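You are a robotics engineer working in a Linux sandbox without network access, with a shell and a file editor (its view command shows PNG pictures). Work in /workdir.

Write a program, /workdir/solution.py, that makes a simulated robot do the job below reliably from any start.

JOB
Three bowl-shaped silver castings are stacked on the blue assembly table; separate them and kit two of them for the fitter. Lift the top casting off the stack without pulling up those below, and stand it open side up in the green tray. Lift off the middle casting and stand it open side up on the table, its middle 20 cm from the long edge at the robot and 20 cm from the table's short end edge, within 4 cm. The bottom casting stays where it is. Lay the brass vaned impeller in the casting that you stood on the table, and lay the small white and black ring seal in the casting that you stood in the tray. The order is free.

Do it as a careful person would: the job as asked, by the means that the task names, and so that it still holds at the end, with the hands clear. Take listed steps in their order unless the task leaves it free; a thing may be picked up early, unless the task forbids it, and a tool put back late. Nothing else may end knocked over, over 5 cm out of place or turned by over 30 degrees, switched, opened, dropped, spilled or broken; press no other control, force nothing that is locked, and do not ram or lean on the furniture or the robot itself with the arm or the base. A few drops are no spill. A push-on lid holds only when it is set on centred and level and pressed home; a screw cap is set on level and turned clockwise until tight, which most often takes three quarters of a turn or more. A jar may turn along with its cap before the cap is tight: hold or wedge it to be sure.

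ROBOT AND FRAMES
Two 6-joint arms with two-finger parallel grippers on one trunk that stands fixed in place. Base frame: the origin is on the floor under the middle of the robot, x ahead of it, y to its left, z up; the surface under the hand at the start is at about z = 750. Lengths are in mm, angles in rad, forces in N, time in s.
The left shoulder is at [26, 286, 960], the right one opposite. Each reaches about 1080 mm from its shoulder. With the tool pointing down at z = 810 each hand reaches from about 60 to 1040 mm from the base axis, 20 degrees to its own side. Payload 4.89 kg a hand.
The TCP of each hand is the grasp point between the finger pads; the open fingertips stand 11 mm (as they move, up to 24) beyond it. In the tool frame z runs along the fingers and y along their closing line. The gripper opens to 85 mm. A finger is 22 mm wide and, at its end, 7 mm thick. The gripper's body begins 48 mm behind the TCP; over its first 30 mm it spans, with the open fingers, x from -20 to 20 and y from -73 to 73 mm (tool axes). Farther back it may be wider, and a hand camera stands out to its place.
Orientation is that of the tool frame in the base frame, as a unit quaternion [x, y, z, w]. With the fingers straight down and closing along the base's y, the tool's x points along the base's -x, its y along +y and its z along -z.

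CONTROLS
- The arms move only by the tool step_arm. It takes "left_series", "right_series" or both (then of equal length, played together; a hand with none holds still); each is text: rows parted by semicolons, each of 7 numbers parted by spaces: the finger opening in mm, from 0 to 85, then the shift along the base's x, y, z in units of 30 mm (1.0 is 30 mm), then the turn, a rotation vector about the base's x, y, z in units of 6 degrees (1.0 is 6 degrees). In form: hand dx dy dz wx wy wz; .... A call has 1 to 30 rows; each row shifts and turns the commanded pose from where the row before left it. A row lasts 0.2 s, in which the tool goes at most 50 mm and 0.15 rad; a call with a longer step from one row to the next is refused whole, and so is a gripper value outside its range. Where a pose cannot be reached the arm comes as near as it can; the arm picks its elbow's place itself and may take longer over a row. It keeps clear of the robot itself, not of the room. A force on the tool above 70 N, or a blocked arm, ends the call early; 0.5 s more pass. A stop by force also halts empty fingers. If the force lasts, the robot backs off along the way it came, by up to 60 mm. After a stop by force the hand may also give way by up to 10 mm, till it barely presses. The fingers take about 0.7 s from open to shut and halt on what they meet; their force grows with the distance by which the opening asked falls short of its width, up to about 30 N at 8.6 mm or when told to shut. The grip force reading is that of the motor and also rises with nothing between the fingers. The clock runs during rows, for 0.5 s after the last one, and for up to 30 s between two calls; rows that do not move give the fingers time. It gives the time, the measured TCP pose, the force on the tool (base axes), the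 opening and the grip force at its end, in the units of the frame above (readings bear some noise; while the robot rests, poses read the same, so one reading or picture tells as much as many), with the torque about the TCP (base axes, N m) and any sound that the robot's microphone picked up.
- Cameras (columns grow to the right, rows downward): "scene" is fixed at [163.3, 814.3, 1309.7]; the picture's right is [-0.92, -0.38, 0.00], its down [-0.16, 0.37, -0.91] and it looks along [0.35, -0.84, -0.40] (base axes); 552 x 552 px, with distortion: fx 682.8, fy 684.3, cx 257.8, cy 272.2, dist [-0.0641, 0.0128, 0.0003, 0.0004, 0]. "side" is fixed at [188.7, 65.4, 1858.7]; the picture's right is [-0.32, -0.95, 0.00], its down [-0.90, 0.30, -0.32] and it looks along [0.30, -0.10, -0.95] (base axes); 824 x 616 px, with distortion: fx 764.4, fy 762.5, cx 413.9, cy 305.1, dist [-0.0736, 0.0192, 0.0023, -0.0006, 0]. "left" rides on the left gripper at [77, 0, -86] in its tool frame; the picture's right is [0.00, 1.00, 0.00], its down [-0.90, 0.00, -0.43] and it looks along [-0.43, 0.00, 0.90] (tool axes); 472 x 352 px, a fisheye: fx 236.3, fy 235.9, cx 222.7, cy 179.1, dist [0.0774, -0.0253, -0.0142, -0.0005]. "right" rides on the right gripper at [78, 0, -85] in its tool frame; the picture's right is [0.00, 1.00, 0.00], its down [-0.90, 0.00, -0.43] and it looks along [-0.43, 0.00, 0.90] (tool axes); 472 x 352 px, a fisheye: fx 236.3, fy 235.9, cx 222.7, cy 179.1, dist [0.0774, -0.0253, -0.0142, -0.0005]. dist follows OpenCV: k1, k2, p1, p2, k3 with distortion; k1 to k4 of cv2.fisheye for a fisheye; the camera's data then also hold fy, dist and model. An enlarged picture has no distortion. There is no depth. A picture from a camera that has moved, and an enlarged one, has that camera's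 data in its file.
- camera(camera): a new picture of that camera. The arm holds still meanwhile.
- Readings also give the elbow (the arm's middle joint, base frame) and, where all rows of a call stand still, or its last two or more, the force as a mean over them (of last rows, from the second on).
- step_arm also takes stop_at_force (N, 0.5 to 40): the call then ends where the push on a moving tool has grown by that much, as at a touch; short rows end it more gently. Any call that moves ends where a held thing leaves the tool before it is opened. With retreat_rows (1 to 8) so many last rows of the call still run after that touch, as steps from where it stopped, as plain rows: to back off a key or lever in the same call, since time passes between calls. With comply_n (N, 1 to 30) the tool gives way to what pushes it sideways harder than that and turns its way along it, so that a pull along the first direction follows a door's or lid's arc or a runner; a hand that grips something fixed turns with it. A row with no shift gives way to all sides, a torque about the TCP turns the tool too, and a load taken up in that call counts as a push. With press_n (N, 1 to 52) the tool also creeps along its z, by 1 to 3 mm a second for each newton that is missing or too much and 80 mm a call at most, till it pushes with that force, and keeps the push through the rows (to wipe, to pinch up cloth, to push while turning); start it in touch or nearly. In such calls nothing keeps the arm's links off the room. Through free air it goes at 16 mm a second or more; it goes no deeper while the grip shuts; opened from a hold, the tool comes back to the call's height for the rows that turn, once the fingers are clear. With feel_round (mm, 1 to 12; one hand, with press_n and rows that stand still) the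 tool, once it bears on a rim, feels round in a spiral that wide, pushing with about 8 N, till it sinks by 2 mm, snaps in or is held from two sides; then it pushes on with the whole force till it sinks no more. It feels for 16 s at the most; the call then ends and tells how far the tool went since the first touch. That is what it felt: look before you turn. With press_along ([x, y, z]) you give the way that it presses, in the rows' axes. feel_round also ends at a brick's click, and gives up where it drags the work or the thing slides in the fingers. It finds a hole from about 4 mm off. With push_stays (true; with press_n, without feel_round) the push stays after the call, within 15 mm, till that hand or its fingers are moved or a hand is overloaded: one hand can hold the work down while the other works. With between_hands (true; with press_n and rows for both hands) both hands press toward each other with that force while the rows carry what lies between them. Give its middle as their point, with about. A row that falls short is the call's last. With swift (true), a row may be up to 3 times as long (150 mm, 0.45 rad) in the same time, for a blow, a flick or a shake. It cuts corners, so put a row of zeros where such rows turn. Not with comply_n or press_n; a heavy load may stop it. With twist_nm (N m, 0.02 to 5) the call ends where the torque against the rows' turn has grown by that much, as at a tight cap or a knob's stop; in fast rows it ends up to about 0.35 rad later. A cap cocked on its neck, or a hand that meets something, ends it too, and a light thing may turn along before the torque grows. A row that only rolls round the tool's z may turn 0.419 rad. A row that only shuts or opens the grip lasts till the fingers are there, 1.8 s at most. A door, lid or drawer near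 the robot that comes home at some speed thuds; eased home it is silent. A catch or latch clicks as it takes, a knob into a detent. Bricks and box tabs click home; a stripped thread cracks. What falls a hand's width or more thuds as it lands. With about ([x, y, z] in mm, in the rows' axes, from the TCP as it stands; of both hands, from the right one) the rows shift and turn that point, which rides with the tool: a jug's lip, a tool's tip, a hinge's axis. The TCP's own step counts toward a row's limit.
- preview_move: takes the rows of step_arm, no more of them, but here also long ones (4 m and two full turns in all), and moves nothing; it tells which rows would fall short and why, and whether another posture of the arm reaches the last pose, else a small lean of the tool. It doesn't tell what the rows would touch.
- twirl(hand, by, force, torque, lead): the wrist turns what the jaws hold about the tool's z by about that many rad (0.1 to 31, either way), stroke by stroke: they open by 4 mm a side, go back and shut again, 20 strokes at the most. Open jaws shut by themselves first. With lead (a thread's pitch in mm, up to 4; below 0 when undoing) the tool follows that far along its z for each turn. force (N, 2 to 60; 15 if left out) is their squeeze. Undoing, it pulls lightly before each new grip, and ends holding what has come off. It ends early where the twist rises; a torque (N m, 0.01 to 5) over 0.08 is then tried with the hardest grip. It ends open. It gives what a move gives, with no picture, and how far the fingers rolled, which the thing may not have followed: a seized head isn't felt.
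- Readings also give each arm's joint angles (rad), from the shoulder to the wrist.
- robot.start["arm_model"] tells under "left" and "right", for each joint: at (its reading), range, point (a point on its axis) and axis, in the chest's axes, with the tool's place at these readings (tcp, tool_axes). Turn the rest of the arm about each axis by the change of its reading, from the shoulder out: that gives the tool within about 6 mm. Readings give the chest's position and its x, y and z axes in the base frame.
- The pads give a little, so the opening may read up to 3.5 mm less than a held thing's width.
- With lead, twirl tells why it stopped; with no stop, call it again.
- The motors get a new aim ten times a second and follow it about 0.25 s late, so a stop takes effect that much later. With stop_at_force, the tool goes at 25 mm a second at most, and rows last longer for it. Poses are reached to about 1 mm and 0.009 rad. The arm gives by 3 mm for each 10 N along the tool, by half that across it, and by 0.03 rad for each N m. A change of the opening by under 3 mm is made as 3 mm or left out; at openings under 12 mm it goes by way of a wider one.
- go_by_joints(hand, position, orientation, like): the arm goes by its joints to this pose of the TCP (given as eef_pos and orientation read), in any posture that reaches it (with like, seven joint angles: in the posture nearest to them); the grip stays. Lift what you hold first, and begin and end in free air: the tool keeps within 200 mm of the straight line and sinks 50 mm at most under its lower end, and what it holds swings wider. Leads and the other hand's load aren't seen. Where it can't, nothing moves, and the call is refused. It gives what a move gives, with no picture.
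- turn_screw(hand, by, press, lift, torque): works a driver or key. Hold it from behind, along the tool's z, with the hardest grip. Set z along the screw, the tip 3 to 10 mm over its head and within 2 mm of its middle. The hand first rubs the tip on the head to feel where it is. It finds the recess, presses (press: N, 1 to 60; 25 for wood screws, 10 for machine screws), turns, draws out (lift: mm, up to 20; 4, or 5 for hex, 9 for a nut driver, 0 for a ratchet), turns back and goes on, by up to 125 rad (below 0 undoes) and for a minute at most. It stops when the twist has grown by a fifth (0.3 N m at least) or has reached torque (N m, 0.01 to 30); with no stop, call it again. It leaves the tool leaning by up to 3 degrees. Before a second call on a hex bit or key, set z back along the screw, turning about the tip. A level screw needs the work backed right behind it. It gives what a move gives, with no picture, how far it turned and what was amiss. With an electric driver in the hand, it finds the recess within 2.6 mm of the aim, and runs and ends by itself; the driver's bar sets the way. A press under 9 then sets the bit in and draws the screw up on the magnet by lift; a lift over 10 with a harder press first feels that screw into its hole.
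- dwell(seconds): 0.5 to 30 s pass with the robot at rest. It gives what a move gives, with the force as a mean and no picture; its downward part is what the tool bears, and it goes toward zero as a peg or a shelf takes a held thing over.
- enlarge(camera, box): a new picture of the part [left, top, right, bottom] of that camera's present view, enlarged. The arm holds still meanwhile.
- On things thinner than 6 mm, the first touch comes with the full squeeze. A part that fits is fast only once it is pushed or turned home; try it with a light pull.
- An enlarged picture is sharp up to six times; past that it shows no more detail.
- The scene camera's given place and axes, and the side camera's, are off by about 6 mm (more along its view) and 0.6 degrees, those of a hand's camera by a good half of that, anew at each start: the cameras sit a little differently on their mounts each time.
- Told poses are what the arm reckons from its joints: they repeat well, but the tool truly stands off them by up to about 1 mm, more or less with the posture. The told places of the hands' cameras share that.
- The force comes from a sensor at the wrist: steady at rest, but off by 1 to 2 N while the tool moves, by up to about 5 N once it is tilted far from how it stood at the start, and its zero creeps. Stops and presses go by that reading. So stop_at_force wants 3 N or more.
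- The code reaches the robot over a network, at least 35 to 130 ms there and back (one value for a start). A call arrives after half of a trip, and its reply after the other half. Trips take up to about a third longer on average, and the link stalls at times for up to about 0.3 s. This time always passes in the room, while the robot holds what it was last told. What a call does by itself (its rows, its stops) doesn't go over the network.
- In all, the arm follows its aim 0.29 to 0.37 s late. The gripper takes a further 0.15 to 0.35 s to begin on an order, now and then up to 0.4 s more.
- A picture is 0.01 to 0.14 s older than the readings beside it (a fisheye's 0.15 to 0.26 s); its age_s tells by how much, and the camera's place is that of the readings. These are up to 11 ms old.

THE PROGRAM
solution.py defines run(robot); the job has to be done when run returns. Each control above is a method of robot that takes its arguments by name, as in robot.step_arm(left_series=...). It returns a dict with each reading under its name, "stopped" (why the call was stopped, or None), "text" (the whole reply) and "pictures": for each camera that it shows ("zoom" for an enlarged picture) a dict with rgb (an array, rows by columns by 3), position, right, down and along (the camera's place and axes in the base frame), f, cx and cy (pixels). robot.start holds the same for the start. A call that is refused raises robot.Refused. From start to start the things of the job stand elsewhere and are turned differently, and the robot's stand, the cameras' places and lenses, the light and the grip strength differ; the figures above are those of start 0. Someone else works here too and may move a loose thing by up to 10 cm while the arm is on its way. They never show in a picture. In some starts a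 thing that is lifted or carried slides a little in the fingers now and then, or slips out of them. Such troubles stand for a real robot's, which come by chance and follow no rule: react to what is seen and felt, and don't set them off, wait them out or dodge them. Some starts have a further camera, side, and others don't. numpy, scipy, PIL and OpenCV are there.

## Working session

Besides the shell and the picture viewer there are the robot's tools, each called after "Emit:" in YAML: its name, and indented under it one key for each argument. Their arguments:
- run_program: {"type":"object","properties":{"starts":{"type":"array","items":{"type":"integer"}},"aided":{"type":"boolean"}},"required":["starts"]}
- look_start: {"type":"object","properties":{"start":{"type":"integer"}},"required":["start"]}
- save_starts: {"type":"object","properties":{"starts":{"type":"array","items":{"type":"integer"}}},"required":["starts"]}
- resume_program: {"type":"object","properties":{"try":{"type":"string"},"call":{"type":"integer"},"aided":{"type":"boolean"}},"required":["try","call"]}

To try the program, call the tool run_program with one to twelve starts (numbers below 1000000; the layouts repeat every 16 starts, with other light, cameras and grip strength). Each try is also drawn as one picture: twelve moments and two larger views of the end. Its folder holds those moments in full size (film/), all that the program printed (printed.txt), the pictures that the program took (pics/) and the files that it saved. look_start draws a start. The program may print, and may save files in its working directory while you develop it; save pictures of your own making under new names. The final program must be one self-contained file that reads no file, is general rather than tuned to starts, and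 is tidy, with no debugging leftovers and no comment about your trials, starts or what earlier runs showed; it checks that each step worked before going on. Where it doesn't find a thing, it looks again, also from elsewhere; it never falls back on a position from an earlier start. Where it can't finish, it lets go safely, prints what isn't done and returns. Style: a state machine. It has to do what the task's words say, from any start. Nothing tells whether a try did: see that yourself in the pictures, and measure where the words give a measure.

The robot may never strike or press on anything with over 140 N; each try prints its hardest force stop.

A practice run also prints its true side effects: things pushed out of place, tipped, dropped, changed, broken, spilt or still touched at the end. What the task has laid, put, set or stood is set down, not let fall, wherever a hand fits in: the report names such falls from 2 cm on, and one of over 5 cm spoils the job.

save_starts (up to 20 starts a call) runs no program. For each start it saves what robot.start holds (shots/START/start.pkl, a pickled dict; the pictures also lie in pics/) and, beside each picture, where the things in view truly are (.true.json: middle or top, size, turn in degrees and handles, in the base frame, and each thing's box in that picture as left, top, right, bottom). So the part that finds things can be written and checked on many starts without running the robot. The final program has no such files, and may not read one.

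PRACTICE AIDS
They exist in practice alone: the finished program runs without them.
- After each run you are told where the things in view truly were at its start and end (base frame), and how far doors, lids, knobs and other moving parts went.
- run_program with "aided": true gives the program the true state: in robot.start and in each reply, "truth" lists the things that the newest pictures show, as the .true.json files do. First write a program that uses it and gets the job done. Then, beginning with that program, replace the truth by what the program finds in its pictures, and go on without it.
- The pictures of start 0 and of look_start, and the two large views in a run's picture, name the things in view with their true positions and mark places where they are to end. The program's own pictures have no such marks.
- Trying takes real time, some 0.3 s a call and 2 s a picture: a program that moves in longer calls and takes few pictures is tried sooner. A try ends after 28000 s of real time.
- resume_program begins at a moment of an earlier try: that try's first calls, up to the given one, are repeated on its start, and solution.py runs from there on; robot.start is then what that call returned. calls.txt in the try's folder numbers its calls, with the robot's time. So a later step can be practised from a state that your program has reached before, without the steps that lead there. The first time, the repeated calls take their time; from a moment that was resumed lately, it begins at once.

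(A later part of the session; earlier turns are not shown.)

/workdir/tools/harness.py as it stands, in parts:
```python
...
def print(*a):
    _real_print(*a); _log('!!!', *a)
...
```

Emit:
run_program:
  starts: [1000,1001,1002,1003,1004,1005,1006,1007,1008,1009,1010,1011]

```text
start 1000: the program ran to its end; ended at 229 s after 114 calls; force stops 0; side effects: none; picture: runs/016_start1000/film.png
truly, at the start (base frame, mm): volute casting middle [517.0, 5.0, 897.0], turned -96.0 degrees; finished tray top [695.0, 356.0, 754.0], turned 26.0 degrees; volute casting middle [522.0, -4.0, 841.0], turned -90.0 degrees; brass impeller middle [374.0, -226.0, 758.0], turned 168.0 degrees; shaft seal middle [397.0, 39.0, 759.0], turned -89.0 degrees; volute casting middle [520.0, 0.0, 781.0], turned -90.0 degrees; cable hank middle [815.0, 386.0, 1135.0], turned -90.0 degrees; finished tray middle [695.0, 356.0, 770.0], turned 26.0 degrees
truly, at the end (base frame, mm): volute casting middle [667.0, 349.0, 785.0], turned -124.0 degrees; finished tray top [695.0, 356.0, 754.0], turned 26.0 degrees; volute casting middle [500.0, -216.0, 781.0], turned -119.0 degrees; line end top [550.0, -50.0, 750.0], turned -90.0 degrees; brass impeller middle [498.0, -216.0, 766.0], turned 164.0 degrees; shaft seal middle [665.0, 361.0, 771.0], turned -179.0 degrees; submersible pump middle [427.0, 539.0, 904.0], turned -84.0 degrees; submersible pump middle [429.0, 633.0, 890.0], turned -94.0 degrees; cable hank middle [815.0, 386.0, 1135.0], turned -90.0 degrees; cable hank middle [815.0, 511.0, 1155.0], turned -90.0 degrees
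done: stand the top casting in the tray
done: stand the middle casting on its spot
done: lay the impeller in the casting on the table
done: lay the seal in the casting in the tray

start 1001: the program ran to its end; ended at 238 s after 116 calls; force stops 0; side effects: none; picture: runs/016_start1001/film.png
truly, at the start (base frame, mm): volute casting middle [467.0, -45.0, 897.0], turned -96.0 degrees; finished tray top [394.0, 236.0, 754.0], turned 29.0 degrees; volute casting middle [472.0, -54.0, 841.0], turned -90.0 degrees; line end top [500.0, -100.0, 750.0], turned -90.0 degrees; brass impeller middle [305.0, -180.0, 758.0], turned 120.0 degrees; shaft seal middle [292.0, 2.0, 759.0], turned 88.0 degrees; cable hank middle [765.0, 336.0, 1135.0], turned -90.0 degrees; volute casting middle [470.0, -50.0, 781.0], turned -90.0 degrees; finished tray middle [394.0, 236.0, 770.0], turned 29.0 degrees; cable hank middle [765.0, 461.0, 1155.0], turned -90.0 degrees
truly, at the end (base frame, mm): volute casting middle [367.0, 228.0, 785.0], turned -125.0 degrees; finished tray top [394.0, 236.0, 754.0], turned 29.0 degrees; volute casting middle [453.0, -264.0, 781.0], turned -118.0 degrees; line end top [500.0, -100.0, 750.0], turned -90.0 degrees; brass impeller middle [450.0, -265.0, 766.0], turned 120.0 degrees; shaft seal middle [367.0, 242.0, 771.0], turned -2.0 degrees; submersible pump middle [377.0, 489.0, 904.0], turned -84.0 degrees; cable hank middle [765.0, 336.0, 1135.0], turned -90.0 degrees; cable hank middle [765.0, 461.0, 1155.0], turned -90.0 degrees; submersible pump middle [379.0, 583.0, 890.0], turned -94.0 degrees; submersible pump middle [583.0, 532.0, 921.0], turned -96.0 degrees; cable hank middle [765.0, 586.0, 1175.0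], turned -90.0 degrees
done: stand the top casting in the tray
done: stand the middle casting on its spot
done: lay the impeller in the casting on the table
done: lay the seal in the casting in the tray

start 1002: the program ran to its end; ended at 229 s after 114 calls; force stops 0; side effects: none; picture: runs/016_start1002/film.png
truly, at the start (base frame, mm): volute casting middle [467.0, -45.0, 897.0], turned -96.0 degrees; finished tray top [512.0, 241.0, 754.0], turned 169.0 degrees; volute casting middle [472.0, -54.0, 841.0], turned -90.0 degrees; line end top [500.0, -100.0, 750.0], turned -90.0 degrees; brass impeller middle [330.0, 51.0, 758.0], turned -34.0 degrees; shaft seal middle [327.0, 121.0, 759.0], turned 179.0 degrees; cable hank middle [765.0, 336.0, 1135.0], turned -90.0 degrees; cable hank middle [765.0, 461.0, 1155.0], turned -90.0 degrees; finished tray middle [512.0, 241.0, 770.0], turned 169.0 degrees; submersible pump middle [377.0, 489.0, 904.0], turned -84.0 degrees; submersible pump middle [583.0, 532.0, 921.0], turned -96.0 degrees; cable hank middle [765.0, 586.0, 1175.0], turned -90.0 degrees
truly, at the end (base frame, mm): volute casting middle [487.0, 253.0, 785.0], turned -84.0 degrees; finished tray top [512.0, 241.0, 754.0], turned 169.0 degrees; volute casting middle [451.0, -265.0, 781.0], turned -120.0 degrees; line end top [500.0, -100.0, 750.0], turned -90.0 degrees; brass impeller middle [449.0, -265.0, 766.0], turned -76.0 degrees; shaft seal middle [487.0, 266.0, 771.0], turned 179.0 degrees; submersible pump middle [377.0, 489.0, 904.0], turned -84.0 degrees; cable hank middle [765.0, 336.0, 1135.0], turned -90.0 degrees; cable hank middle [765.0, 461.0, 1155.0], turned -90.0 degrees; submersible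 pump middle [379.0, 583.0, 890.0], turned -94.0 degrees; submersible pump middle [583.0, 532.0, 921.0], turned -96.0 degrees
done: stand the top casting in the tray
done: stand the middle casting on its spot
done: lay the impeller in the casting on the table
done: lay the seal in the casting in the tray

start 1003: the program ran to its end; ended at 230 s after 114 calls; force stops 0; side effects: none; picture: runs/016_start1003/film.png
truly, at the start (base frame, mm): volute casting middle [567.0, 5.0, 897.0], turned -96.0 degrees; finished tray top [740.0, 196.0, 754.0], turned -4.0 degrees; volute casting middle [572.0, -4.0, 841.0], turned -90.0 degrees; line end top [600.0, -50.0, 750.0], turned -90.0 degrees; brass impeller middle [415.0, -219.0, 758.0], turned 24.0 degrees; shaft seal middle [391.0, 162.0, 759.0], turned -106.0 degrees; cable hank middle [865.0, 386.0, 1135.0], turned -90.0 degrees; volute casting middle [570.0, 0.0, 781.0], turned -90.0 degrees; finished tray middle [740.0, 196.0, 770.0], turned -4.0 degrees; submersible pump middle [477.0, 539.0, 904.0], turned -84.0 degrees
truly, at the end (base frame, mm): volute casting middle [710.0, 203.0, 785.0], turned -85.0 degrees; finished tray top [740.0, 196.0, 754.0], turned -4.0 degrees; volute casting middle [550.0, -220.0, 781.0], turned -118.0 degrees; line end top [600.0, -50.0, 750.0], turned -90.0 degrees; brass impeller middle [548.0, -221.0, 766.0], turned 23.0 degrees; shaft seal middle [709.0, 216.0, 771.0], turned -109.0 degrees; submersible pump middle [477.0, 539.0, 904.0], turned -84.0 degrees; submersible pump middle [479.0, 633.0, 890.0], turned -94.0 degrees
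done: stand the top casting in the tray
done: stand the middle casting on its spot
done: lay the impeller in the casting on the table
done: lay the seal in the casting in the tray

start 1004: the program ran to its end; ended at 227 s after 114 calls; force stops 0; side effects: none; picture: runs/016_start1004/film.png
truly, at the start (base frame, mm): volute casting middle [567.0, 55.0, 897.0], turned -96.0 degrees; finished tray top [628.0, 379.0, 754.0], turned -12.0 degrees; volute casting middle [572.0, 46.0, 841.0], turned -90.0 degrees; line end top [600.0, 0.0, 750.0], turned -90.0 degrees; brass impeller middle [411.0, 12.0, 758.0], turned -26.0 degrees; shaft seal middle [444.0, -81.0, 759.0], turned 86.0 degrees; volute casting middle [570.0, 50.0, 781.0], turned -90.0 degrees; cable hank middle [865.0, 436.0, 1135.0], turned -90.0 degrees; finished tray middle [628.0, 379.0, 770.0], turned -12.0 degrees
truly, at the end (base frame, mm): volute casting middle [603.0, 393.0, 785.0], turned -83.0 degrees; finished tray top [628.0, 379.0, 754.0], turned -12.0 degrees; volute casting middle [551.0, -170.0, 781.0], turned -118.0 degrees; line end top [600.0, 0.0, 750.0], turned -90.0 degrees; brass impeller middle [548.0, -170.0, 766.0], turned -25.0 degrees; shaft seal middle [602.0, 408.0, 771.0], turned -4.0 degrees; submersible pump middle [477.0, 589.0, 904.0], turned -84.0 degrees
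done: stand the top casting in the tray
done: stand the middle casting on its spot
done: lay the impeller in the casting on the table
done: lay the seal in the casting in the tray

start 1005: the program ran to its end; ended at 228 s after 114 calls; force stops 0; side effects: none; picture: runs/016_start1005/film.png
truly, at the start (base frame, mm): volute casting middle [567.0, -45.0, 897.0], turned -96.0 degrees; finished tray top [769.0, 205.0, 754.0], turned -165.0 degrees; volute casting middle [572.0, -54.0, 841.0], turned -90.0 degrees; line end top [600.0, -100.0, 750.0], turned -90.0 degrees; brass impeller middle [425.0, -317.0, 758.0], turned 95.0 degrees; shaft seal middle [410.0, -11.0, 759.0], turned -170.0 degrees; volute casting middle [570.0, -50.0, 781.0], turned -90.0 degrees
truly, at the end (base frame, mm): volute casting middle [735.0, 204.0, 785.0], turned -134.0 degrees; finished tray top [769.0, 205.0, 754.0], turned -165.0 degrees; volute casting middle [553.0, -269.0, 781.0], turned -119.0 degrees; line end top [600.0, -100.0, 750.0], turned -90.0 degrees; brass impeller middle [551.0, -269.0, 766.0], turned 96.0 degrees; shaft seal middle [734.0, 217.0, 771.0], turned 102.0 degrees; submersible pump middle [477.0, 489.0, 904.0], turned -84.0 degrees; submersible pump middle [479.0, 583.0, 890.0], turned -94.0 degrees
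done: stand the top casting in the tray
done: stand the middle casting on its spot
done: lay the impeller in the casting on the table
done: lay the seal in the casting in the tray

start 1006: the program ran to its end; ended at 242 s after 127 calls; force stops 0; side effects: none; picture: runs/016_start1006/film.png
truly, at the start (base frame, mm): volute casting middle [517.0, 5.0, 897.0], turned -96.0 degrees; finished tray top [619.0, 244.0, 754.0], turned 15.0 degrees; volute casting middle [522.0, -4.0, 841.0], turned -90.0 degrees; brass impeller middle [352.0, -156.0, 758.0], turned -7.0 degrees; shaft seal middle [363.0, 220.0, 759.0], turned 129.0 degrees; cable hank middle [815.0, 386.0, 1135.0], turned -90.0 degrees; cable hank middle [815.0, 511.0, 1155.0], turned -90.0 degrees; volute casting middle [520.0, 0.0, 781.0], turned -90.0 degrees; finished tray middle [619.0, 244.0, 770.0], turned 15.0 degrees; cable hank middle [815.0, 636.0, 1175.0], turned -90.0 degrees; submersible pump middle [427.0, 539.0, 904.0], turned -84.0 degrees; submersible pump middle [633.0, 582.0, 921.0], turned -96.0 degrees
truly, at the end (base frame, mm): volute casting middle [588.0, 240.0, 785.0], turned -134.0 degrees; finished tray top [619.0, 244.0, 754.0], turned 15.0 degrees; volute casting middle [499.0, -215.0, 781.0], turned -119.0 degrees; line end top [550.0, -50.0, 750.0], turned -90.0 degrees; brass impeller middle [498.0, -216.0, 766.0], turned -12.0 degrees; shaft seal middle [587.0, 252.0, 771.0], turned 114.0 degrees; submersible pump middle [427.0, 539.0, 904.0], turned -84.0 degrees; submersible pump middle [429.0, 633.0, 890.0], turned -94.0 degrees; cable hank middle [815.0, 386.0, 1135.0], turned -90.0 degrees; cable hank middle [815.0, 511.0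, 1155.0], turned -90.0 degrees
CARRY_PART (impeller): stopped in row 5 (right hand): the held thing left the tool; the commanded pose is now the measured one
done: stand the top casting in the tray
done: stand the middle casting on its spot
done: lay the impeller in the casting on the table
done: lay the seal in the casting in the tray

start 1007: the program ran to its end; ended at 238 s after 118 calls; force stops 0; side effects: none; picture: runs/016_start1007/film.png
truly, at the start (base frame, mm): volute casting middle [517.0, 5.0, 897.0], turned -96.0 degrees; finished tray top [684.0, 328.0, 754.0], turned -84.0 degrees; volute casting middle [522.0, -4.0, 841.0], turned -90.0 degrees; brass impeller middle [363.0, -264.0, 758.0], turned -167.0 degrees; shaft seal middle [517.0, 129.0, 759.0], turned 156.0 degrees; cable hank middle [815.0, 386.0, 1135.0], turned -90.0 degrees; volute casting middle [520.0, 0.0, 781.0], turned -90.0 degrees
truly, at the end (base frame, mm): volute casting middle [677.0, 324.0, 785.0], turned -113.0 degrees; finished tray top [684.0, 328.0, 754.0], turned -84.0 degrees; volute casting middle [499.0, -220.0, 781.0], turned -117.0 degrees; line end top [550.0, -50.0, 750.0], turned -90.0 degrees; brass impeller middle [497.0, -221.0, 766.0], turned -165.0 degrees; shaft seal middle [676.0, 337.0, 771.0], turned 157.0 degrees; submersible pump middle [427.0, 539.0, 904.0], turned -84.0 degrees; submersible pump middle [429.0, 633.0, 890.0], turned -94.0 degrees; cable hank middle [815.0, 386.0, 1135.0], turned -90.0 degrees; cable hank middle [815.0, 511.0, 1155.0], turned -90.0 degrees
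done: stand the top casting in the tray
done: stand the middle casting on its spot
done: lay the impeller in the casting on the table
done: lay the seal in the casting in the tray

start 1008: the program ran to its end; ended at 224 s after 114 calls; force stops 0; side effects: none; picture: runs/016_start1008/film.png
truly, at the start (base frame, mm): volute casting middle [517.0, -45.0, 897.0], turned -96.0 degrees; finished tray top [654.0, 247.0, 754.0], turned 116.0 degrees; volute casting middle [522.0, -54.0, 841.0], turned -90.0 degrees; line end top [550.0, -100.0, 750.0], turned -90.0 degrees; brass impeller middle [363.0, -347.0, 758.0], turned 146.0 degrees; shaft seal middle [476.0, 73.0, 759.0], turned 120.0 degrees; cable hank middle [815.0, 336.0, 1135.0], turned -90.0 degrees; finished tray middle [654.0, 247.0, 770.0], turned 116.0 degrees; volute casting middle [520.0, -50.0, 781.0], turned -90.0 degrees; submersible pump middle [427.0, 489.0, 904.0], turned -84.0 degrees; cable hank middle [815.0, 461.0, 1155.0], turned -90.0 degrees; submersible pump middle [633.0, 532.0, 921.0], turned -96.0 degrees
truly, at the end (base frame, mm): volute casting middle [666.0, 223.0, 785.0], turned -134.0 degrees; finished tray top [654.0, 247.0, 754.0], turned 116.0 degrees; volute casting middle [499.0, -269.0, 781.0], turned -117.0 degrees; line end top [550.0, -100.0, 750.0], turned -90.0 degrees; brass impeller middle [497.0, -270.0, 766.0], turned 146.0 degrees; shaft seal middle [665.0, 237.0, 771.0], turned 66.0 degrees; submersible pump middle [427.0, 489.0, 904.0], turned -84.0 degrees; submersible pump middle [429.0, 583.0, 890.0], turned -94.0 degrees; cable hank middle [815.0, 336.0, 1135.0], turned -90.0 degrees; cable hank middle [815.0, 461.0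, 1155.0], turned -90.0 degrees; submersible pump middle [633.0, 532.0, 921.0], turned -96.0 degrees
done: stand the top casting in the tray
done: stand the middle casting on its spot
done: lay the impeller in the casting on the table
done: lay the seal in the casting in the tray

start 1009: the program ran to its end; ended at 226 s after 118 calls; force stops 0; side effects: none; picture: runs/016_start1009/film.png
truly, at the start (base frame, mm): volute casting middle [467.0, 5.0, 897.0], turned -96.0 degrees; finished tray top [584.0, 284.0, 754.0], turned 83.0 degrees; volute casting middle [472.0, -4.0, 841.0], turned -90.0 degrees; brass impeller middle [293.0, 4.0, 758.0], turned 47.0 degrees; shaft seal middle [364.0, 83.0, 759.0], turned -17.0 degrees; cable hank middle [765.0, 386.0, 1135.0], turned -90.0 degrees; cable hank middle [765.0, 511.0, 1155.0], turned -90.0 degrees; finished tray middle [584.0, 284.0, 770.0], turned 83.0 degrees; cable hank middle [765.0, 636.0, 1175.0], turned -90.0 degrees; submersible pump middle [583.0, 582.0, 921.0], turned -96.0 degrees; cable hank middle [995.0, 350.0, 1135.0], turned -90.0 degrees; submersible pump middle [377.0, 539.0, 904.0], turned -84.0 degrees; cable hank middle [765.0, 706.0, 1115.0], turned -90.0 degrees
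truly, at the end (base frame, mm): volute casting middle [579.0, 283.0, 785.0], turned -115.0 degrees; finished tray top [584.0, 284.0, 754.0], turned 83.0 degrees; volute casting middle [449.0, -218.0, 781.0], turned -117.0 degrees; line end top [500.0, -50.0, 750.0], turned -90.0 degrees; brass impeller middle [450.0, -219.0, 766.0], turned 44.0 degrees; shaft seal middle [581.0, 296.0, 771.0], turned -104.0 degrees; submersible pump middle [377.0, 539.0, 904.0], turned -84.0 degrees; cable hank middle [765.0, 386.0, 1135.0], turned -90.0 degrees; cable hank middle [765.0, 511.0, 1155.0], turned -90.0 degrees; submersible pump middle [379.0, 633.0, 890.0], turned -94.0 degrees; submersible pump middle [583.0, 582.0, 921.0], turned -96.0 degrees
done: stand the top casting in the tray
done: stand the middle casting on its spot
done: lay the impeller in the casting on the table
done: lay the seal in the casting in the tray

start 1010: the program ran to its end; ended at 232 s after 114 calls; force stops 0; side effects: none; picture: runs/016_start1010/film.png
truly, at the start (base frame, mm): volute casting middle [517.0, -45.0, 897.0], turned -96.0 degrees; finished tray top [739.0, 153.0, 754.0], turned 79.0 degrees; volute casting middle [522.0, -54.0, 841.0], turned -90.0 degrees; line end top [550.0, -100.0, 750.0], turned -90.0 degrees; brass impeller middle [365.0, 93.0, 758.0], turned 78.0 degrees; shaft seal middle [341.0, -11.0, 759.0], turned -90.0 degrees; cable hank middle [815.0, 336.0, 1135.0], turned -90.0 degrees; volute casting middle [520.0, -50.0, 781.0], turned -90.0 degrees; finished tray middle [739.0, 153.0, 770.0], turned 79.0 degrees; cable hank middle [815.0, 461.0, 1155.0], turned -90.0 degrees
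truly, at the end (base frame, mm): volute casting middle [729.0, 126.0, 785.0], turned -85.0 degrees; finished tray top [739.0, 153.0, 754.0], turned 79.0 degrees; volute casting middle [502.0, -269.0, 781.0], turned -117.0 degrees; line end top [550.0, -100.0, 750.0], turned -90.0 degrees; brass impeller middle [499.0, -269.0, 766.0], turned 76.0 degrees; shaft seal middle [729.0, 139.0, 771.0], turned 180.0 degrees; submersible pump middle [427.0, 489.0, 904.0], turned -84.0 degrees; submersible pump middle [429.0, 583.0, 890.0], turned -94.0 degrees; cable hank middle [815.0, 336.0, 1135.0], turned -90.0 degrees; cable hank middle [815.0, 461.0, 1155.0], turned -90.0 degrees; submersible pump middle [633.0, 532.0, 921.0], turned -96.0 degrees
done: stand the top casting in the tray
done: stand the middle casting on its spot
done: lay the impeller in the casting on the table
done: lay the seal in the casting in the tray

start 1011: the program ran to its end; ended at 230 s after 118 calls; force stops 0; side effects: none; picture: runs/016_start1011/film.png
truly, at the start (base frame, mm): volute casting middle [567.0, -45.0, 897.0], turned -96.0 degrees; finished tray top [759.0, 299.0, 754.0], turned -108.0 degrees; volute casting middle [572.0, -54.0, 841.0], turned -90.0 degrees; line end top [600.0, -100.0, 750.0], turned -90.0 degrees; brass impeller middle [436.0, -126.0, 758.0], turned 51.0 degrees; shaft seal middle [418.0, -48.0, 759.0], turned 67.0 degrees; cable hank middle [865.0, 336.0, 1135.0], turned -90.0 degrees; volute casting middle [570.0, -50.0, 781.0], turned -90.0 degrees
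truly, at the end (base frame, mm): volute casting middle [737.0, 275.0, 785.0], turned -82.0 degrees; finished tray top [759.0, 299.0, 754.0], turned -108.0 degrees; volute casting middle [549.0, -266.0, 781.0], turned -118.0 degrees; line end top [600.0, -100.0, 750.0], turned -90.0 degrees; brass impeller middle [547.0, -266.0, 766.0], turned 67.0 degrees; shaft seal middle [736.0, 290.0, 771.0], turned -23.0 degrees; submersible pump middle [477.0, 489.0, 904.0], turned -84.0 degrees; submersible pump middle [479.0, 583.0, 890.0], turned -94.0 degrees
done: stand the top casting in the tray
done: stand the middle casting on its spot
done: lay the impeller in the casting on the table
done: lay the seal in the casting in the tray
```

View /workdir/runs/016_start1006/film.png

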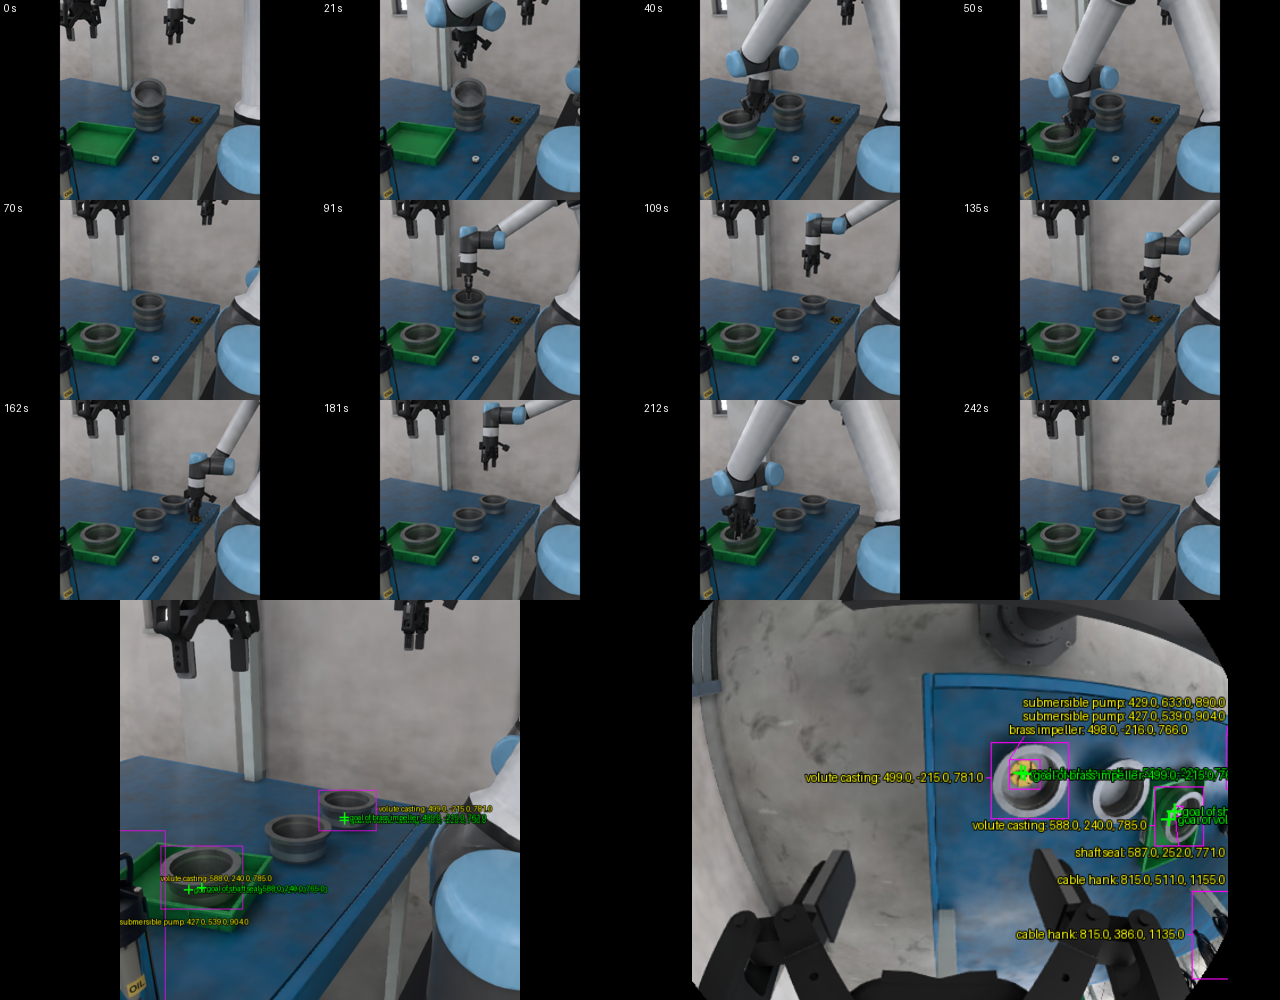

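```bash
cd /workdir && ls runs/016_start1006 runs/016_start1006/film && ls runs/016_start1006/pics | tail -5 && cat runs/016_start1006/printed.txt
```

```text
runs/016_start1006:
calls.txt
film
film.png
pics
printed.txt
solution.py

runs/016_start1006/film:
00_0s.png
01_21s.png
02_40s.png
03_50s.png
04_70s.png
05_91s.png
06_109s.png
07_135s.png
08_162s.png
09_181s.png
10_212s.png
11_242s.png
150_left.png
154_right.json
154_right.png
156_right.json
156_right.png
CARRY_PART (impeller): stopped in row 5 (right hand): the held thing left the tool; the commanded pose is now the measured one
done: stand the top casting in the tray
done: stand the middle casting on its spot
done: lay the impeller in the casting on the table
done: lay the seal in the casting in the tray
```

Emit:
run_program:
  starts: [1012,1013,1014,1015,20481,31338,47111,52012,68895,77784,86422,99123]

```text
start 1012: the program ran to its end; ended at 234 s after 116 calls; force stops 0; side effects: none; picture: runs/017_start1012/film.png
truly, at the start (base frame, mm): volute casting middle [567.0, 5.0, 897.0], turned -96.0 degrees; finished tray top [470.0, 286.0, 754.0], turned -114.0 degrees; volute casting middle [572.0, -4.0, 841.0], turned -90.0 degrees; brass impeller middle [406.0, -230.0, 758.0], turned -4.0 degrees; shaft seal middle [426.0, 2.0, 759.0], turned -85.0 degrees; cable hank middle [865.0, 386.0, 1135.0], turned -90.0 degrees; volute casting middle [570.0, 0.0, 781.0], turned -90.0 degrees; finished tray middle [470.0, 286.0, 770.0], turned -114.0 degrees
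truly, at the end (base frame, mm): volute casting middle [462.0, 257.0, 785.0], turned -98.0 degrees; finished tray top [470.0, 286.0, 754.0], turned -114.0 degrees; volute casting middle [548.0, -220.0, 781.0], turned -118.0 degrees; line end top [600.0, -50.0, 750.0], turned -90.0 degrees; brass impeller middle [547.0, -220.0, 766.0], turned -4.0 degrees; shaft seal middle [462.0, 271.0, 771.0], turned -175.0 degrees; submersible pump middle [477.0, 539.0, 904.0], turned -84.0 degrees; submersible pump middle [479.0, 633.0, 890.0], turned -94.0 degrees; finished tray middle [470.0, 286.0, 770.0], turned -114.0 degrees
done: stand the top casting in the tray
done: stand the middle casting on its spot
done: lay the impeller in the casting on the table
done: lay the seal in the casting in the tray

start 1013: the program ran to its end; ended at 234 s after 120 calls; force stops 0; side effects: none; picture: runs/017_start1013/film.png
truly, at the start (base frame, mm): volute casting middle [567.0, 55.0, 897.0], turned -96.0 degrees; finished tray top [682.0, 289.0, 754.0], turned 96.0 degrees; volute casting middle [572.0, 46.0, 841.0], turned -90.0 degrees; brass impeller middle [438.0, 66.0, 758.0], turned 90.0 degrees; shaft seal middle [418.0, 173.0, 759.0], turned 99.0 degrees; cable hank middle [865.0, 436.0, 1135.0], turned -90.0 degrees; volute casting middle [570.0, 50.0, 781.0], turned -90.0 degrees; cable hank middle [865.0, 561.0, 1155.0], turned -90.0 degrees; submersible pump middle [477.0, 589.0, 904.0], turned -84.0 degrees; finished tray middle [682.0, 289.0, 770.0], turned 96.0 degrees
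truly, at the end (base frame, mm): volute casting middle [673.0, 286.0, 785.0], turned -119.0 degrees; finished tray top [682.0, 289.0, 754.0], turned 96.0 degrees; volute casting middle [548.0, -166.0, 781.0], turned -118.0 degrees; line end top [600.0, 0.0, 750.0], turned -90.0 degrees; brass impeller middle [545.0, -167.0, 766.0], turned 90.0 degrees; shaft seal middle [672.0, 298.0, 771.0], turned 100.0 degrees; submersible pump middle [477.0, 589.0, 904.0], turned -84.0 degrees
done: stand the top casting in the tray
done: stand the middle casting on its spot
done: lay the impeller in the casting on the table
done: lay the seal in the casting in the tray

start 1014: the program ran to its end; ended at 222 s after 114 calls; force stops 0; side effects: none; picture: runs/017_start1014/film.png
truly, at the start (base frame, mm): volute casting middle [567.0, 5.0, 897.0], turned -96.0 degrees; finished tray top [734.0, 303.0, 754.0], turned 127.0 degrees; volute casting middle [572.0, -4.0, 841.0], turned -90.0 degrees; line end top [600.0, -50.0, 750.0], turned -90.0 degrees; brass impeller middle [406.0, -204.0, 758.0], turned -158.0 degrees; shaft seal middle [490.0, 216.0, 759.0], turned -23.0 degrees; cable hank middle [865.0, 386.0, 1135.0], turned -90.0 degrees; volute casting middle [570.0, 0.0, 781.0], turned -90.0 degrees; finished tray middle [734.0, 303.0, 770.0], turned 127.0 degrees; submersible pump middle [477.0, 539.0, 904.0], turned -84.0 degrees
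truly, at the end (base frame, mm): volute casting middle [728.0, 297.0, 785.0], turned -114.0 degrees; finished tray top [734.0, 303.0, 754.0], turned 127.0 degrees; volute casting middle [551.0, -218.0, 781.0], turned -118.0 degrees; line end top [600.0, -50.0, 750.0], turned -90.0 degrees; brass impeller middle [548.0, -218.0, 766.0], turned -158.0 degrees; shaft seal middle [729.0, 311.0, 771.0], turned -24.0 degrees; submersible pump middle [477.0, 539.0, 904.0], turned -84.0 degrees; submersible pump middle [479.0, 633.0, 890.0], turned -94.0 degrees
done: stand the top casting in the tray
done: stand the middle casting on its spot
done: lay the impeller in the casting on the table
done: lay the seal in the casting in the tray

start 1015: the program ran to its end; ended at 250 s after 127 calls; force stops 0; side effects: none; picture: runs/017_start1015/film.png
truly, at the start (base frame, mm): volute casting middle [517.0, 5.0, 897.0], turned -96.0 degrees; finished tray top [573.0, 300.0, 754.0], turned 21.0 degrees; volute casting middle [522.0, -4.0, 841.0], turned -90.0 degrees; brass impeller middle [352.0, 8.0, 758.0], turned 95.0 degrees; shaft seal middle [415.0, -48.0, 759.0], turned -172.0 degrees; cable hank middle [815.0, 386.0, 1135.0], turned -90.0 degrees; finished tray middle [573.0, 300.0, 770.0], turned 21.0 degrees; cable hank middle [815.0, 511.0, 1155.0], turned -90.0 degrees; volute casting middle [520.0, 0.0, 781.0], turned -90.0 degrees
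truly, at the end (base frame, mm): volute casting middle [542.0, 293.0, 785.0], turned -133.0 degrees; finished tray top [573.0, 300.0, 754.0], turned 21.0 degrees; volute casting middle [500.0, -218.0, 781.0], turned -117.0 degrees; line end top [550.0, -50.0, 750.0], turned -90.0 degrees; brass impeller middle [498.0, -218.0, 766.0], turned 95.0 degrees; shaft seal middle [540.0, 309.0, 771.0], turned 91.0 degrees; submersible pump middle [427.0, 539.0, 904.0], turned -84.0 degrees; submersible pump middle [429.0, 633.0, 890.0], turned -94.0 degrees; cable hank middle [815.0, 386.0, 1135.0], turned -90.0 degrees; cable hank middle [815.0, 511.0, 1155.0], turned -90.0 degrees
GRIP_PART (seal): the fingers shut to 0 mm, which is not the seal
done: stand the top casting in the tray
done: stand the middle casting on its spot
done: lay the impeller in the casting on the table
done: lay the seal in the casting in the tray

start 20481: the program ran to its end; ended at 234 s after 118 calls; force stops 0; side effects: none; picture: runs/017_start20481/film.png
truly, at the start (base frame, mm): volute casting middle [467.0, 5.0, 897.0], turned -96.0 degrees; finished tray top [584.0, 284.0, 754.0], turned 83.0 degrees; volute casting middle [472.0, -4.0, 841.0], turned -90.0 degrees; line end top [500.0, -50.0, 750.0], turned -90.0 degrees; brass impeller middle [293.0, 4.0, 758.0], turned 47.0 degrees; shaft seal middle [364.0, 83.0, 759.0], turned -17.0 degrees; cable hank middle [765.0, 386.0, 1135.0], turned -90.0 degrees; cable hank middle [765.0, 511.0, 1155.0], turned -90.0 degrees; finished tray middle [584.0, 284.0, 770.0], turned 83.0 degrees; cable hank middle [995.0, 350.0, 1135.0], turned -90.0 degrees; submersible pump middle [583.0, 582.0, 921.0], turned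 -96.0 degrees; cable hank middle [765.0, 636.0, 1175.0], turned -90.0 degrees; volute casting middle [470.0, 0.0, 781.0], turned -90.0 degrees; submersible pump middle [377.0, 539.0, 904.0], turned -84.0 degrees
truly, at the end (base frame, mm): volute casting middle [578.0, 282.0, 785.0], turned -114.0 degrees; finished tray top [584.0, 284.0, 754.0], turned 83.0 degrees; volute casting middle [454.0, -213.0, 781.0], turned -117.0 degrees; line end top [500.0, -50.0, 750.0], turned -90.0 degrees; brass impeller middle [451.0, -213.0, 766.0], turned 45.0 degrees; shaft seal middle [578.0, 298.0, 771.0], turned -103.0 degrees; submersible pump middle [377.0, 539.0, 904.0], turned -84.0 degrees; cable hank middle [765.0, 386.0, 1135.0], turned -90.0 degrees; cable hank middle [765.0, 511.0, 1155.0], turned -90.0 degrees; submersible pump middle [379.0, 633.0, 890.0], turned -94.0 degrees; submersible pump middle [583.0, 582.0, 921.0], turned -96.0 degrees
done: stand the top casting in the tray
done: stand the middle casting on its spot
done: lay the impeller in the casting on the table
done: lay the seal in the casting in the tray

start 31338: the program ran to its end; ended at 228 s after 116 calls; force stops 0; side effects: none; picture: runs/017_start31338/film.png
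truly, at the start (base frame, mm): volute casting middle [467.0, -45.0, 897.0], turned -96.0 degrees; finished tray top [512.0, 241.0, 754.0], turned 169.0 degrees; volute casting middle [472.0, -54.0, 841.0], turned -90.0 degrees; brass impeller middle [330.0, 51.0, 758.0], turned -34.0 degrees; shaft seal middle [327.0, 121.0, 759.0], turned 179.0 degrees; cable hank middle [765.0, 336.0, 1135.0], turned -90.0 degrees; cable hank middle [765.0, 461.0, 1155.0], turned -90.0 degrees; cable hank middle [765.0, 586.0, 1175.0], turned -90.0 degrees; submersible pump middle [583.0, 532.0, 921.0], turned -96.0 degrees; finished tray middle [512.0, 241.0, 770.0], turned 169.0 degrees; submersible pump middle [377.0, 489.0, 904.0], turned -84.0 degrees; volute casting middle [470.0, -50.0, 781.0], turned -90.0 degrees; cable hank middle [995.0, 300.0, 1135.0], turned -90.0 degrees; cable hank middle [765.0, 656.0, 1115.0], turned -90.0 degrees
truly, at the end (base frame, mm): volute casting middle [488.0, 251.0, 785.0], turned -84.0 degrees; finished tray top [512.0, 241.0, 754.0], turned 169.0 degrees; volute casting middle [449.0, -267.0, 781.0], turned -115.0 degrees; line end top [500.0, -100.0, 750.0], turned -90.0 degrees; brass impeller middle [447.0, -267.0, 766.0], turned 1.0 degrees; shaft seal middle [487.0, 264.0, 771.0], turned 179.0 degrees; submersible pump middle [377.0, 489.0, 904.0], turned -84.0 degrees; cable hank middle [765.0, 336.0, 1135.0], turned -90.0 degrees; cable hank middle [765.0, 461.0, 1155.0], turned -90.0 degrees; submersible pump middle [379.0, 583.0, 890.0], turned -94.0 degrees; submersible pump middle [583.0, 532.0, 921.0], turned -96.0 degrees
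done: stand the top casting in the tray
done: stand the middle casting on its spot
done: lay the impeller in the casting on the table
done: lay the seal in the casting in the tray

start 47111: the program ran to its end; ended at 240 s after 119 calls; force stops 0; side effects: none; picture: runs/017_start47111/film.png
truly, at the start (base frame, mm): volute casting middle [517.0, 5.0, 897.0], turned -96.0 degrees; finished tray top [573.0, 300.0, 754.0], turned 21.0 degrees; volute casting middle [522.0, -4.0, 841.0], turned -90.0 degrees; brass impeller middle [352.0, 8.0, 758.0], turned 95.0 degrees; shaft seal middle [415.0, -48.0, 759.0], turned -172.0 degrees; cable hank middle [815.0, 386.0, 1135.0], turned -90.0 degrees; cable hank middle [815.0, 511.0, 1155.0], turned -90.0 degrees; cable hank middle [815.0, 636.0, 1175.0], turned -90.0 degrees; finished tray middle [573.0, 300.0, 770.0], turned 21.0 degrees; submersible pump middle [633.0, 582.0, 921.0], turned -96.0 degrees; submersible pump middle [427.0, 539.0, 904.0], turned -84.0 degrees; cable hank middle [1045.0, 350.0, 1135.0], turned -90.0 degrees; cable hank middle [815.0, 706.0, 1115.0], turned -90.0 degrees; volute casting middle [520.0, 0.0, 781.0], turned -90.0 degrees
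truly, at the end (base frame, mm): volute casting middle [542.0, 295.0, 785.0], turned -135.0 degrees; finished tray top [573.0, 300.0, 754.0], turned 21.0 degrees; volute casting middle [499.0, -220.0, 781.0], turned -119.0 degrees; line end top [550.0, -50.0, 750.0], turned -90.0 degrees; brass impeller middle [497.0, -221.0, 766.0], turned 100.0 degrees; shaft seal middle [542.0, 310.0, 771.0], turned 88.0 degrees; submersible pump middle [427.0, 539.0, 904.0], turned -84.0 degrees; submersible pump middle [429.0, 633.0, 890.0], turned -94.0 degrees; cable hank middle [815.0, 386.0, 1135.0], turned -90.0 degrees; cable hank middle [815.0, 511.0, 1155.0], turned -90.0 degrees
done: stand the top casting in the tray
done: stand the middle casting on its spot
done: lay the impeller in the casting on the table
done: lay the seal in the casting in the tray

start 52012: the program ran to its end; ended at 234 s after 114 calls; force stops 0; side effects: none; picture: runs/017_start52012/film.png
truly, at the start (base frame, mm): volute casting middle [567.0, 55.0, 897.0], turned -96.0 degrees; finished tray top [628.0, 379.0, 754.0], turned -12.0 degrees; volute casting middle [572.0, 46.0, 841.0], turned -90.0 degrees; brass impeller middle [411.0, 12.0, 758.0], turned -26.0 degrees; shaft seal middle [444.0, -81.0, 759.0], turned 86.0 degrees; cable hank middle [865.0, 436.0, 1135.0], turned -90.0 degrees; volute casting middle [570.0, 50.0, 781.0], turned -90.0 degrees; finished tray middle [628.0, 379.0, 770.0], turned -12.0 degrees
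truly, at the end (base frame, mm): volute casting middle [599.0, 391.0, 785.0], turned -85.0 degrees; finished tray top [628.0, 379.0, 754.0], turned -12.0 degrees; volute casting middle [549.0, -172.0, 781.0], turned -120.0 degrees; line end top [600.0, 0.0, 750.0], turned -90.0 degrees; brass impeller middle [548.0, -172.0, 766.0], turned -26.0 degrees; shaft seal middle [598.0, 404.0, 771.0], turned 10.0 degrees; submersible pump middle [477.0, 589.0, 904.0], turned -84.0 degrees
done: stand the top casting in the tray
done: stand the middle casting on its spot
done: lay the impeller in the casting on the table
done: lay the seal in the casting in the tray

start 68895: the program ran to its end; ended at 224 s after 114 calls; force stops 0; side effects: none; picture: runs/017_start68895/film.png
truly, at the start (base frame, mm): volute casting middle [517.0, 5.0, 897.0], turned -96.0 degrees; finished tray top [684.0, 328.0, 754.0], turned -84.0 degrees; volute casting middle [522.0, -4.0, 841.0], turned -90.0 degrees; line end top [550.0, -50.0, 750.0], turned -90.0 degrees; brass impeller middle [363.0, -264.0, 758.0], turned -167.0 degrees; shaft seal middle [517.0, 129.0, 759.0], turned 156.0 degrees; cable hank middle [815.0, 386.0, 1135.0], turned -90.0 degrees; finished tray middle [684.0, 328.0, 770.0], turned -84.0 degrees; volute casting middle [520.0, 0.0, 781.0], turned -90.0 degrees; submersible pump middle [427.0, 539.0, 904.0], turned -84.0 degrees; cable hank middle [815.0, 511.0, 1155.0], turned -90.0 degrees; submersible pump middle [633.0, 582.0, 921.0], turned -96.0 degrees
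truly, at the end (base frame, mm): volute casting middle [672.0, 324.0, 785.0], turned -114.0 degrees; finished tray top [684.0, 328.0, 754.0], turned -84.0 degrees; volute casting middle [499.0, -222.0, 781.0], turned -118.0 degrees; line end top [550.0, -50.0, 750.0], turned -90.0 degrees; brass impeller middle [494.0, -223.0, 766.0], turned -165.0 degrees; shaft seal middle [673.0, 338.0, 771.0], turned 157.0 degrees; submersible pump middle [427.0, 539.0, 904.0], turned -84.0 degrees; submersible pump middle [429.0, 633.0, 890.0], turned -94.0 degrees; cable hank middle [815.0, 386.0, 1135.0], turned -90.0 degrees; cable hank middle [815.0, 511.0, 1155.0], turned -90.0 degrees
done: stand the top casting in the tray
done: stand the middle casting on its spot
done: lay the impeller in the casting on the table
done: lay the seal in the casting in the tray

start 77784: the program ran to its end; ended at 236 s after 114 calls; force stops 0; side effects: none; picture: runs/017_start77784/film.png
truly, at the start (base frame, mm): volute casting middle [517.0, 5.0, 897.0], turned -96.0 degrees; finished tray top [695.0, 356.0, 754.0], turned 26.0 degrees; volute casting middle [522.0, -4.0, 841.0], turned -90.0 degrees; line end top [550.0, -50.0, 750.0], turned -90.0 degrees; brass impeller middle [374.0, -226.0, 758.0], turned 168.0 degrees; shaft seal middle [397.0, 39.0, 759.0], turned -89.0 degrees; cable hank middle [815.0, 386.0, 1135.0], turned -90.0 degrees; volute casting middle [520.0, 0.0, 781.0], turned -90.0 degrees; cable hank middle [815.0, 511.0, 1155.0], turned -90.0 degrees; submersible pump middle [427.0, 539.0, 904.0], turned -84.0 degrees; finished tray middle [695.0, 356.0, 770.0], turned 26.0 degrees
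truly, at the end (base frame, mm): volute casting middle [670.0, 348.0, 785.0], turned -127.0 degrees; finished tray top [695.0, 356.0, 754.0], turned 26.0 degrees; volute casting middle [505.0, -224.0, 781.0], turned -119.0 degrees; line end top [550.0, -50.0, 750.0], turned -90.0 degrees; brass impeller middle [503.0, -224.0, 766.0], turned 165.0 degrees; shaft seal middle [669.0, 362.0, 771.0], turned -179.0 degrees; submersible pump middle [427.0, 539.0, 904.0], turned -84.0 degrees; submersible pump middle [429.0, 633.0, 890.0], turned -94.0 degrees; cable hank middle [815.0, 386.0, 1135.0], turned -90.0 degrees; cable hank middle [815.0, 511.0, 1155.0], turned -90.0 degrees
done: stand the top casting in the tray
done: stand the middle casting on its spot
done: lay the impeller in the casting on the table
done: lay the seal in the casting in the tray

start 86422: the program ran to its end; ended at 236 s after 114 calls; force stops 0; side effects: none; picture: runs/017_start86422/film.png
truly, at the start (base frame, mm): volute casting middle [567.0, 5.0, 897.0], turned -96.0 degrees; finished tray top [734.0, 303.0, 754.0], turned 127.0 degrees; volute casting middle [572.0, -4.0, 841.0], turned -90.0 degrees; brass impeller middle [406.0, -204.0, 758.0], turned -158.0 degrees; shaft seal middle [490.0, 216.0, 759.0], turned -23.0 degrees; cable hank middle [865.0, 386.0, 1135.0], turned -90.0 degrees; submersible pump middle [477.0, 539.0, 904.0], turned -84.0 degrees
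truly, at the end (base frame, mm): volute casting middle [725.0, 299.0, 785.0], turned -114.0 degrees; finished tray top [734.0, 303.0, 754.0], turned 127.0 degrees; volute casting middle [550.0, -217.0, 781.0], turned -117.0 degrees; line end top [600.0, -50.0, 750.0], turned -90.0 degrees; brass impeller middle [548.0, -217.0, 766.0], turned -160.0 degrees; shaft seal middle [723.0, 312.0, 771.0], turned -23.0 degrees; submersible pump middle [477.0, 539.0, 904.0], turned -84.0 degrees; submersible pump middle [479.0, 633.0, 890.0], turned -94.0 degrees
done: stand the top casting in the tray
done: stand the middle casting on its spot
done: lay the impeller in the casting on the table
done: lay the seal in the casting in the tray

start 99123: the program ran to its end; ended at 257 s after 132 calls; force stops 0; side effects: none; picture: runs/017_start99123/film.png
truly, at the start (base frame, mm): volute casting middle [567.0, -45.0, 897.0], turned -96.0 degrees; finished tray top [759.0, 299.0, 754.0], turned -108.0 degrees; volute casting middle [572.0, -54.0, 841.0], turned -90.0 degrees; brass impeller middle [436.0, -126.0, 758.0], turned 51.0 degrees; shaft seal middle [418.0, -48.0, 759.0], turned 67.0 degrees; volute casting middle [570.0, -50.0, 781.0], turned -90.0 degrees; cable hank middle [865.0, 336.0, 1135.0], turned -90.0 degrees; finished tray middle [759.0, 299.0, 770.0], turned -108.0 degrees; submersible pump middle [477.0, 489.0, 904.0], turned -84.0 degrees
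truly, at the end (base frame, mm): volute casting middle [742.0, 273.0, 785.0], turned -84.0 degrees; finished tray top [759.0, 299.0, 754.0], turned -108.0 degrees; volute casting middle [549.0, -269.0, 781.0], turned -117.0 degrees; line end top [600.0, -100.0, 750.0], turned -90.0 degrees; brass impeller middle [546.0, -270.0, 766.0], turned 139.0 degrees; shaft seal middle [741.0, 287.0, 771.0], turned -23.0 degrees; submersible pump middle [477.0, 489.0, 904.0], turned -84.0 degrees; submersible pump middle [479.0, 583.0, 890.0], turned -94.0 degrees
CARRY_PART (impeller): stopped in row 8 (right hand): the held thing left the tool; the commanded pose is now the measured one
done: stand the top casting in the tray
done: stand the middle casting on its spot
done: lay the impeller in the casting on the table
done: lay the seal in the casting in the tray
```

```bash
cd /workdir && python3 - <<'E'
import cv2,glob,numpy as np,os
S=[1012,1013,1014,1015,20481,31338,47111,52012,68895,77784,86422,99123]
tiles=[]
for s in S:
    d=f'runs/017_start{s}'
    num=lambda f:int(os.path.basename(f).split('_')[0])
    L=sorted(glob.glob(d+'/pics/*_left.png'),key=num)[-1]; R=sorted(glob.glob(d+'/pics/*_right.png'),key=num)[-1]
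    E=sorted(glob.glob(d+'/film/*.png'))[-1]
    e=cv2.imread(E); e=cv2.resize(e,(200,200),interpolation=cv2.INTER_AREA)
    c=lambda f:cv2.resize(cv2.imread(f)[10:270,93:353],(200,200),interpolation=cv2.INTER_AREA)
    t=np.hstack([e,c(L),c(R)]); cv2.putText(t,str(s),(4,16),0,0.55,(0,255,255),2); tiles.append(t)
cv2.imwrite('v/a.png',np.vstack([np.hstack(tiles[i:i+2]) for i in range(0,12,2)]))
E
python3 - <<'E'
import numpy as np
# (stack xy, table casting xy) from the true places of batch 017
d=[((570,0),(548,-220)),((570,50),(548,-166)),((570,0),(551,-218)),((520,0),(500,-218)),((470,0),(454,-213)),((470,-50),(449,-267)),((520,0),(499,-220)),((570,50),(549,-172)),((520,0),(499,-222)),((520,0),(505,-224)),((570,0),(550,-217)),((570,-50),(549,-269)),
((520,0),(500,-216)),((470,-50),(453,-264)),((470,-50),(451,-265)),((570,0),(550,-220)),((570,50),(551,-170)),((570,-50),(553,-269)),((520,0),(499,-215)),((520,0),(499,-220)),((520,-50),(499,-269)),((470,0),(449,-218)),((520,-50),(502,-269)),((570,-50),(549,-266))]
print(np.round([np.hypot(*(np.array(b)-a-[-20,-220])) for a,b in d],1))
E
```

```text
[2.  4.5 2.2 2.  8.1 3.2 1.  2.2 2.2 6.4 3.  1.4 4.  6.7 5.1 0.  1.  3.2
 5.1 1.  1.4 2.2 2.2 4.1]
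```

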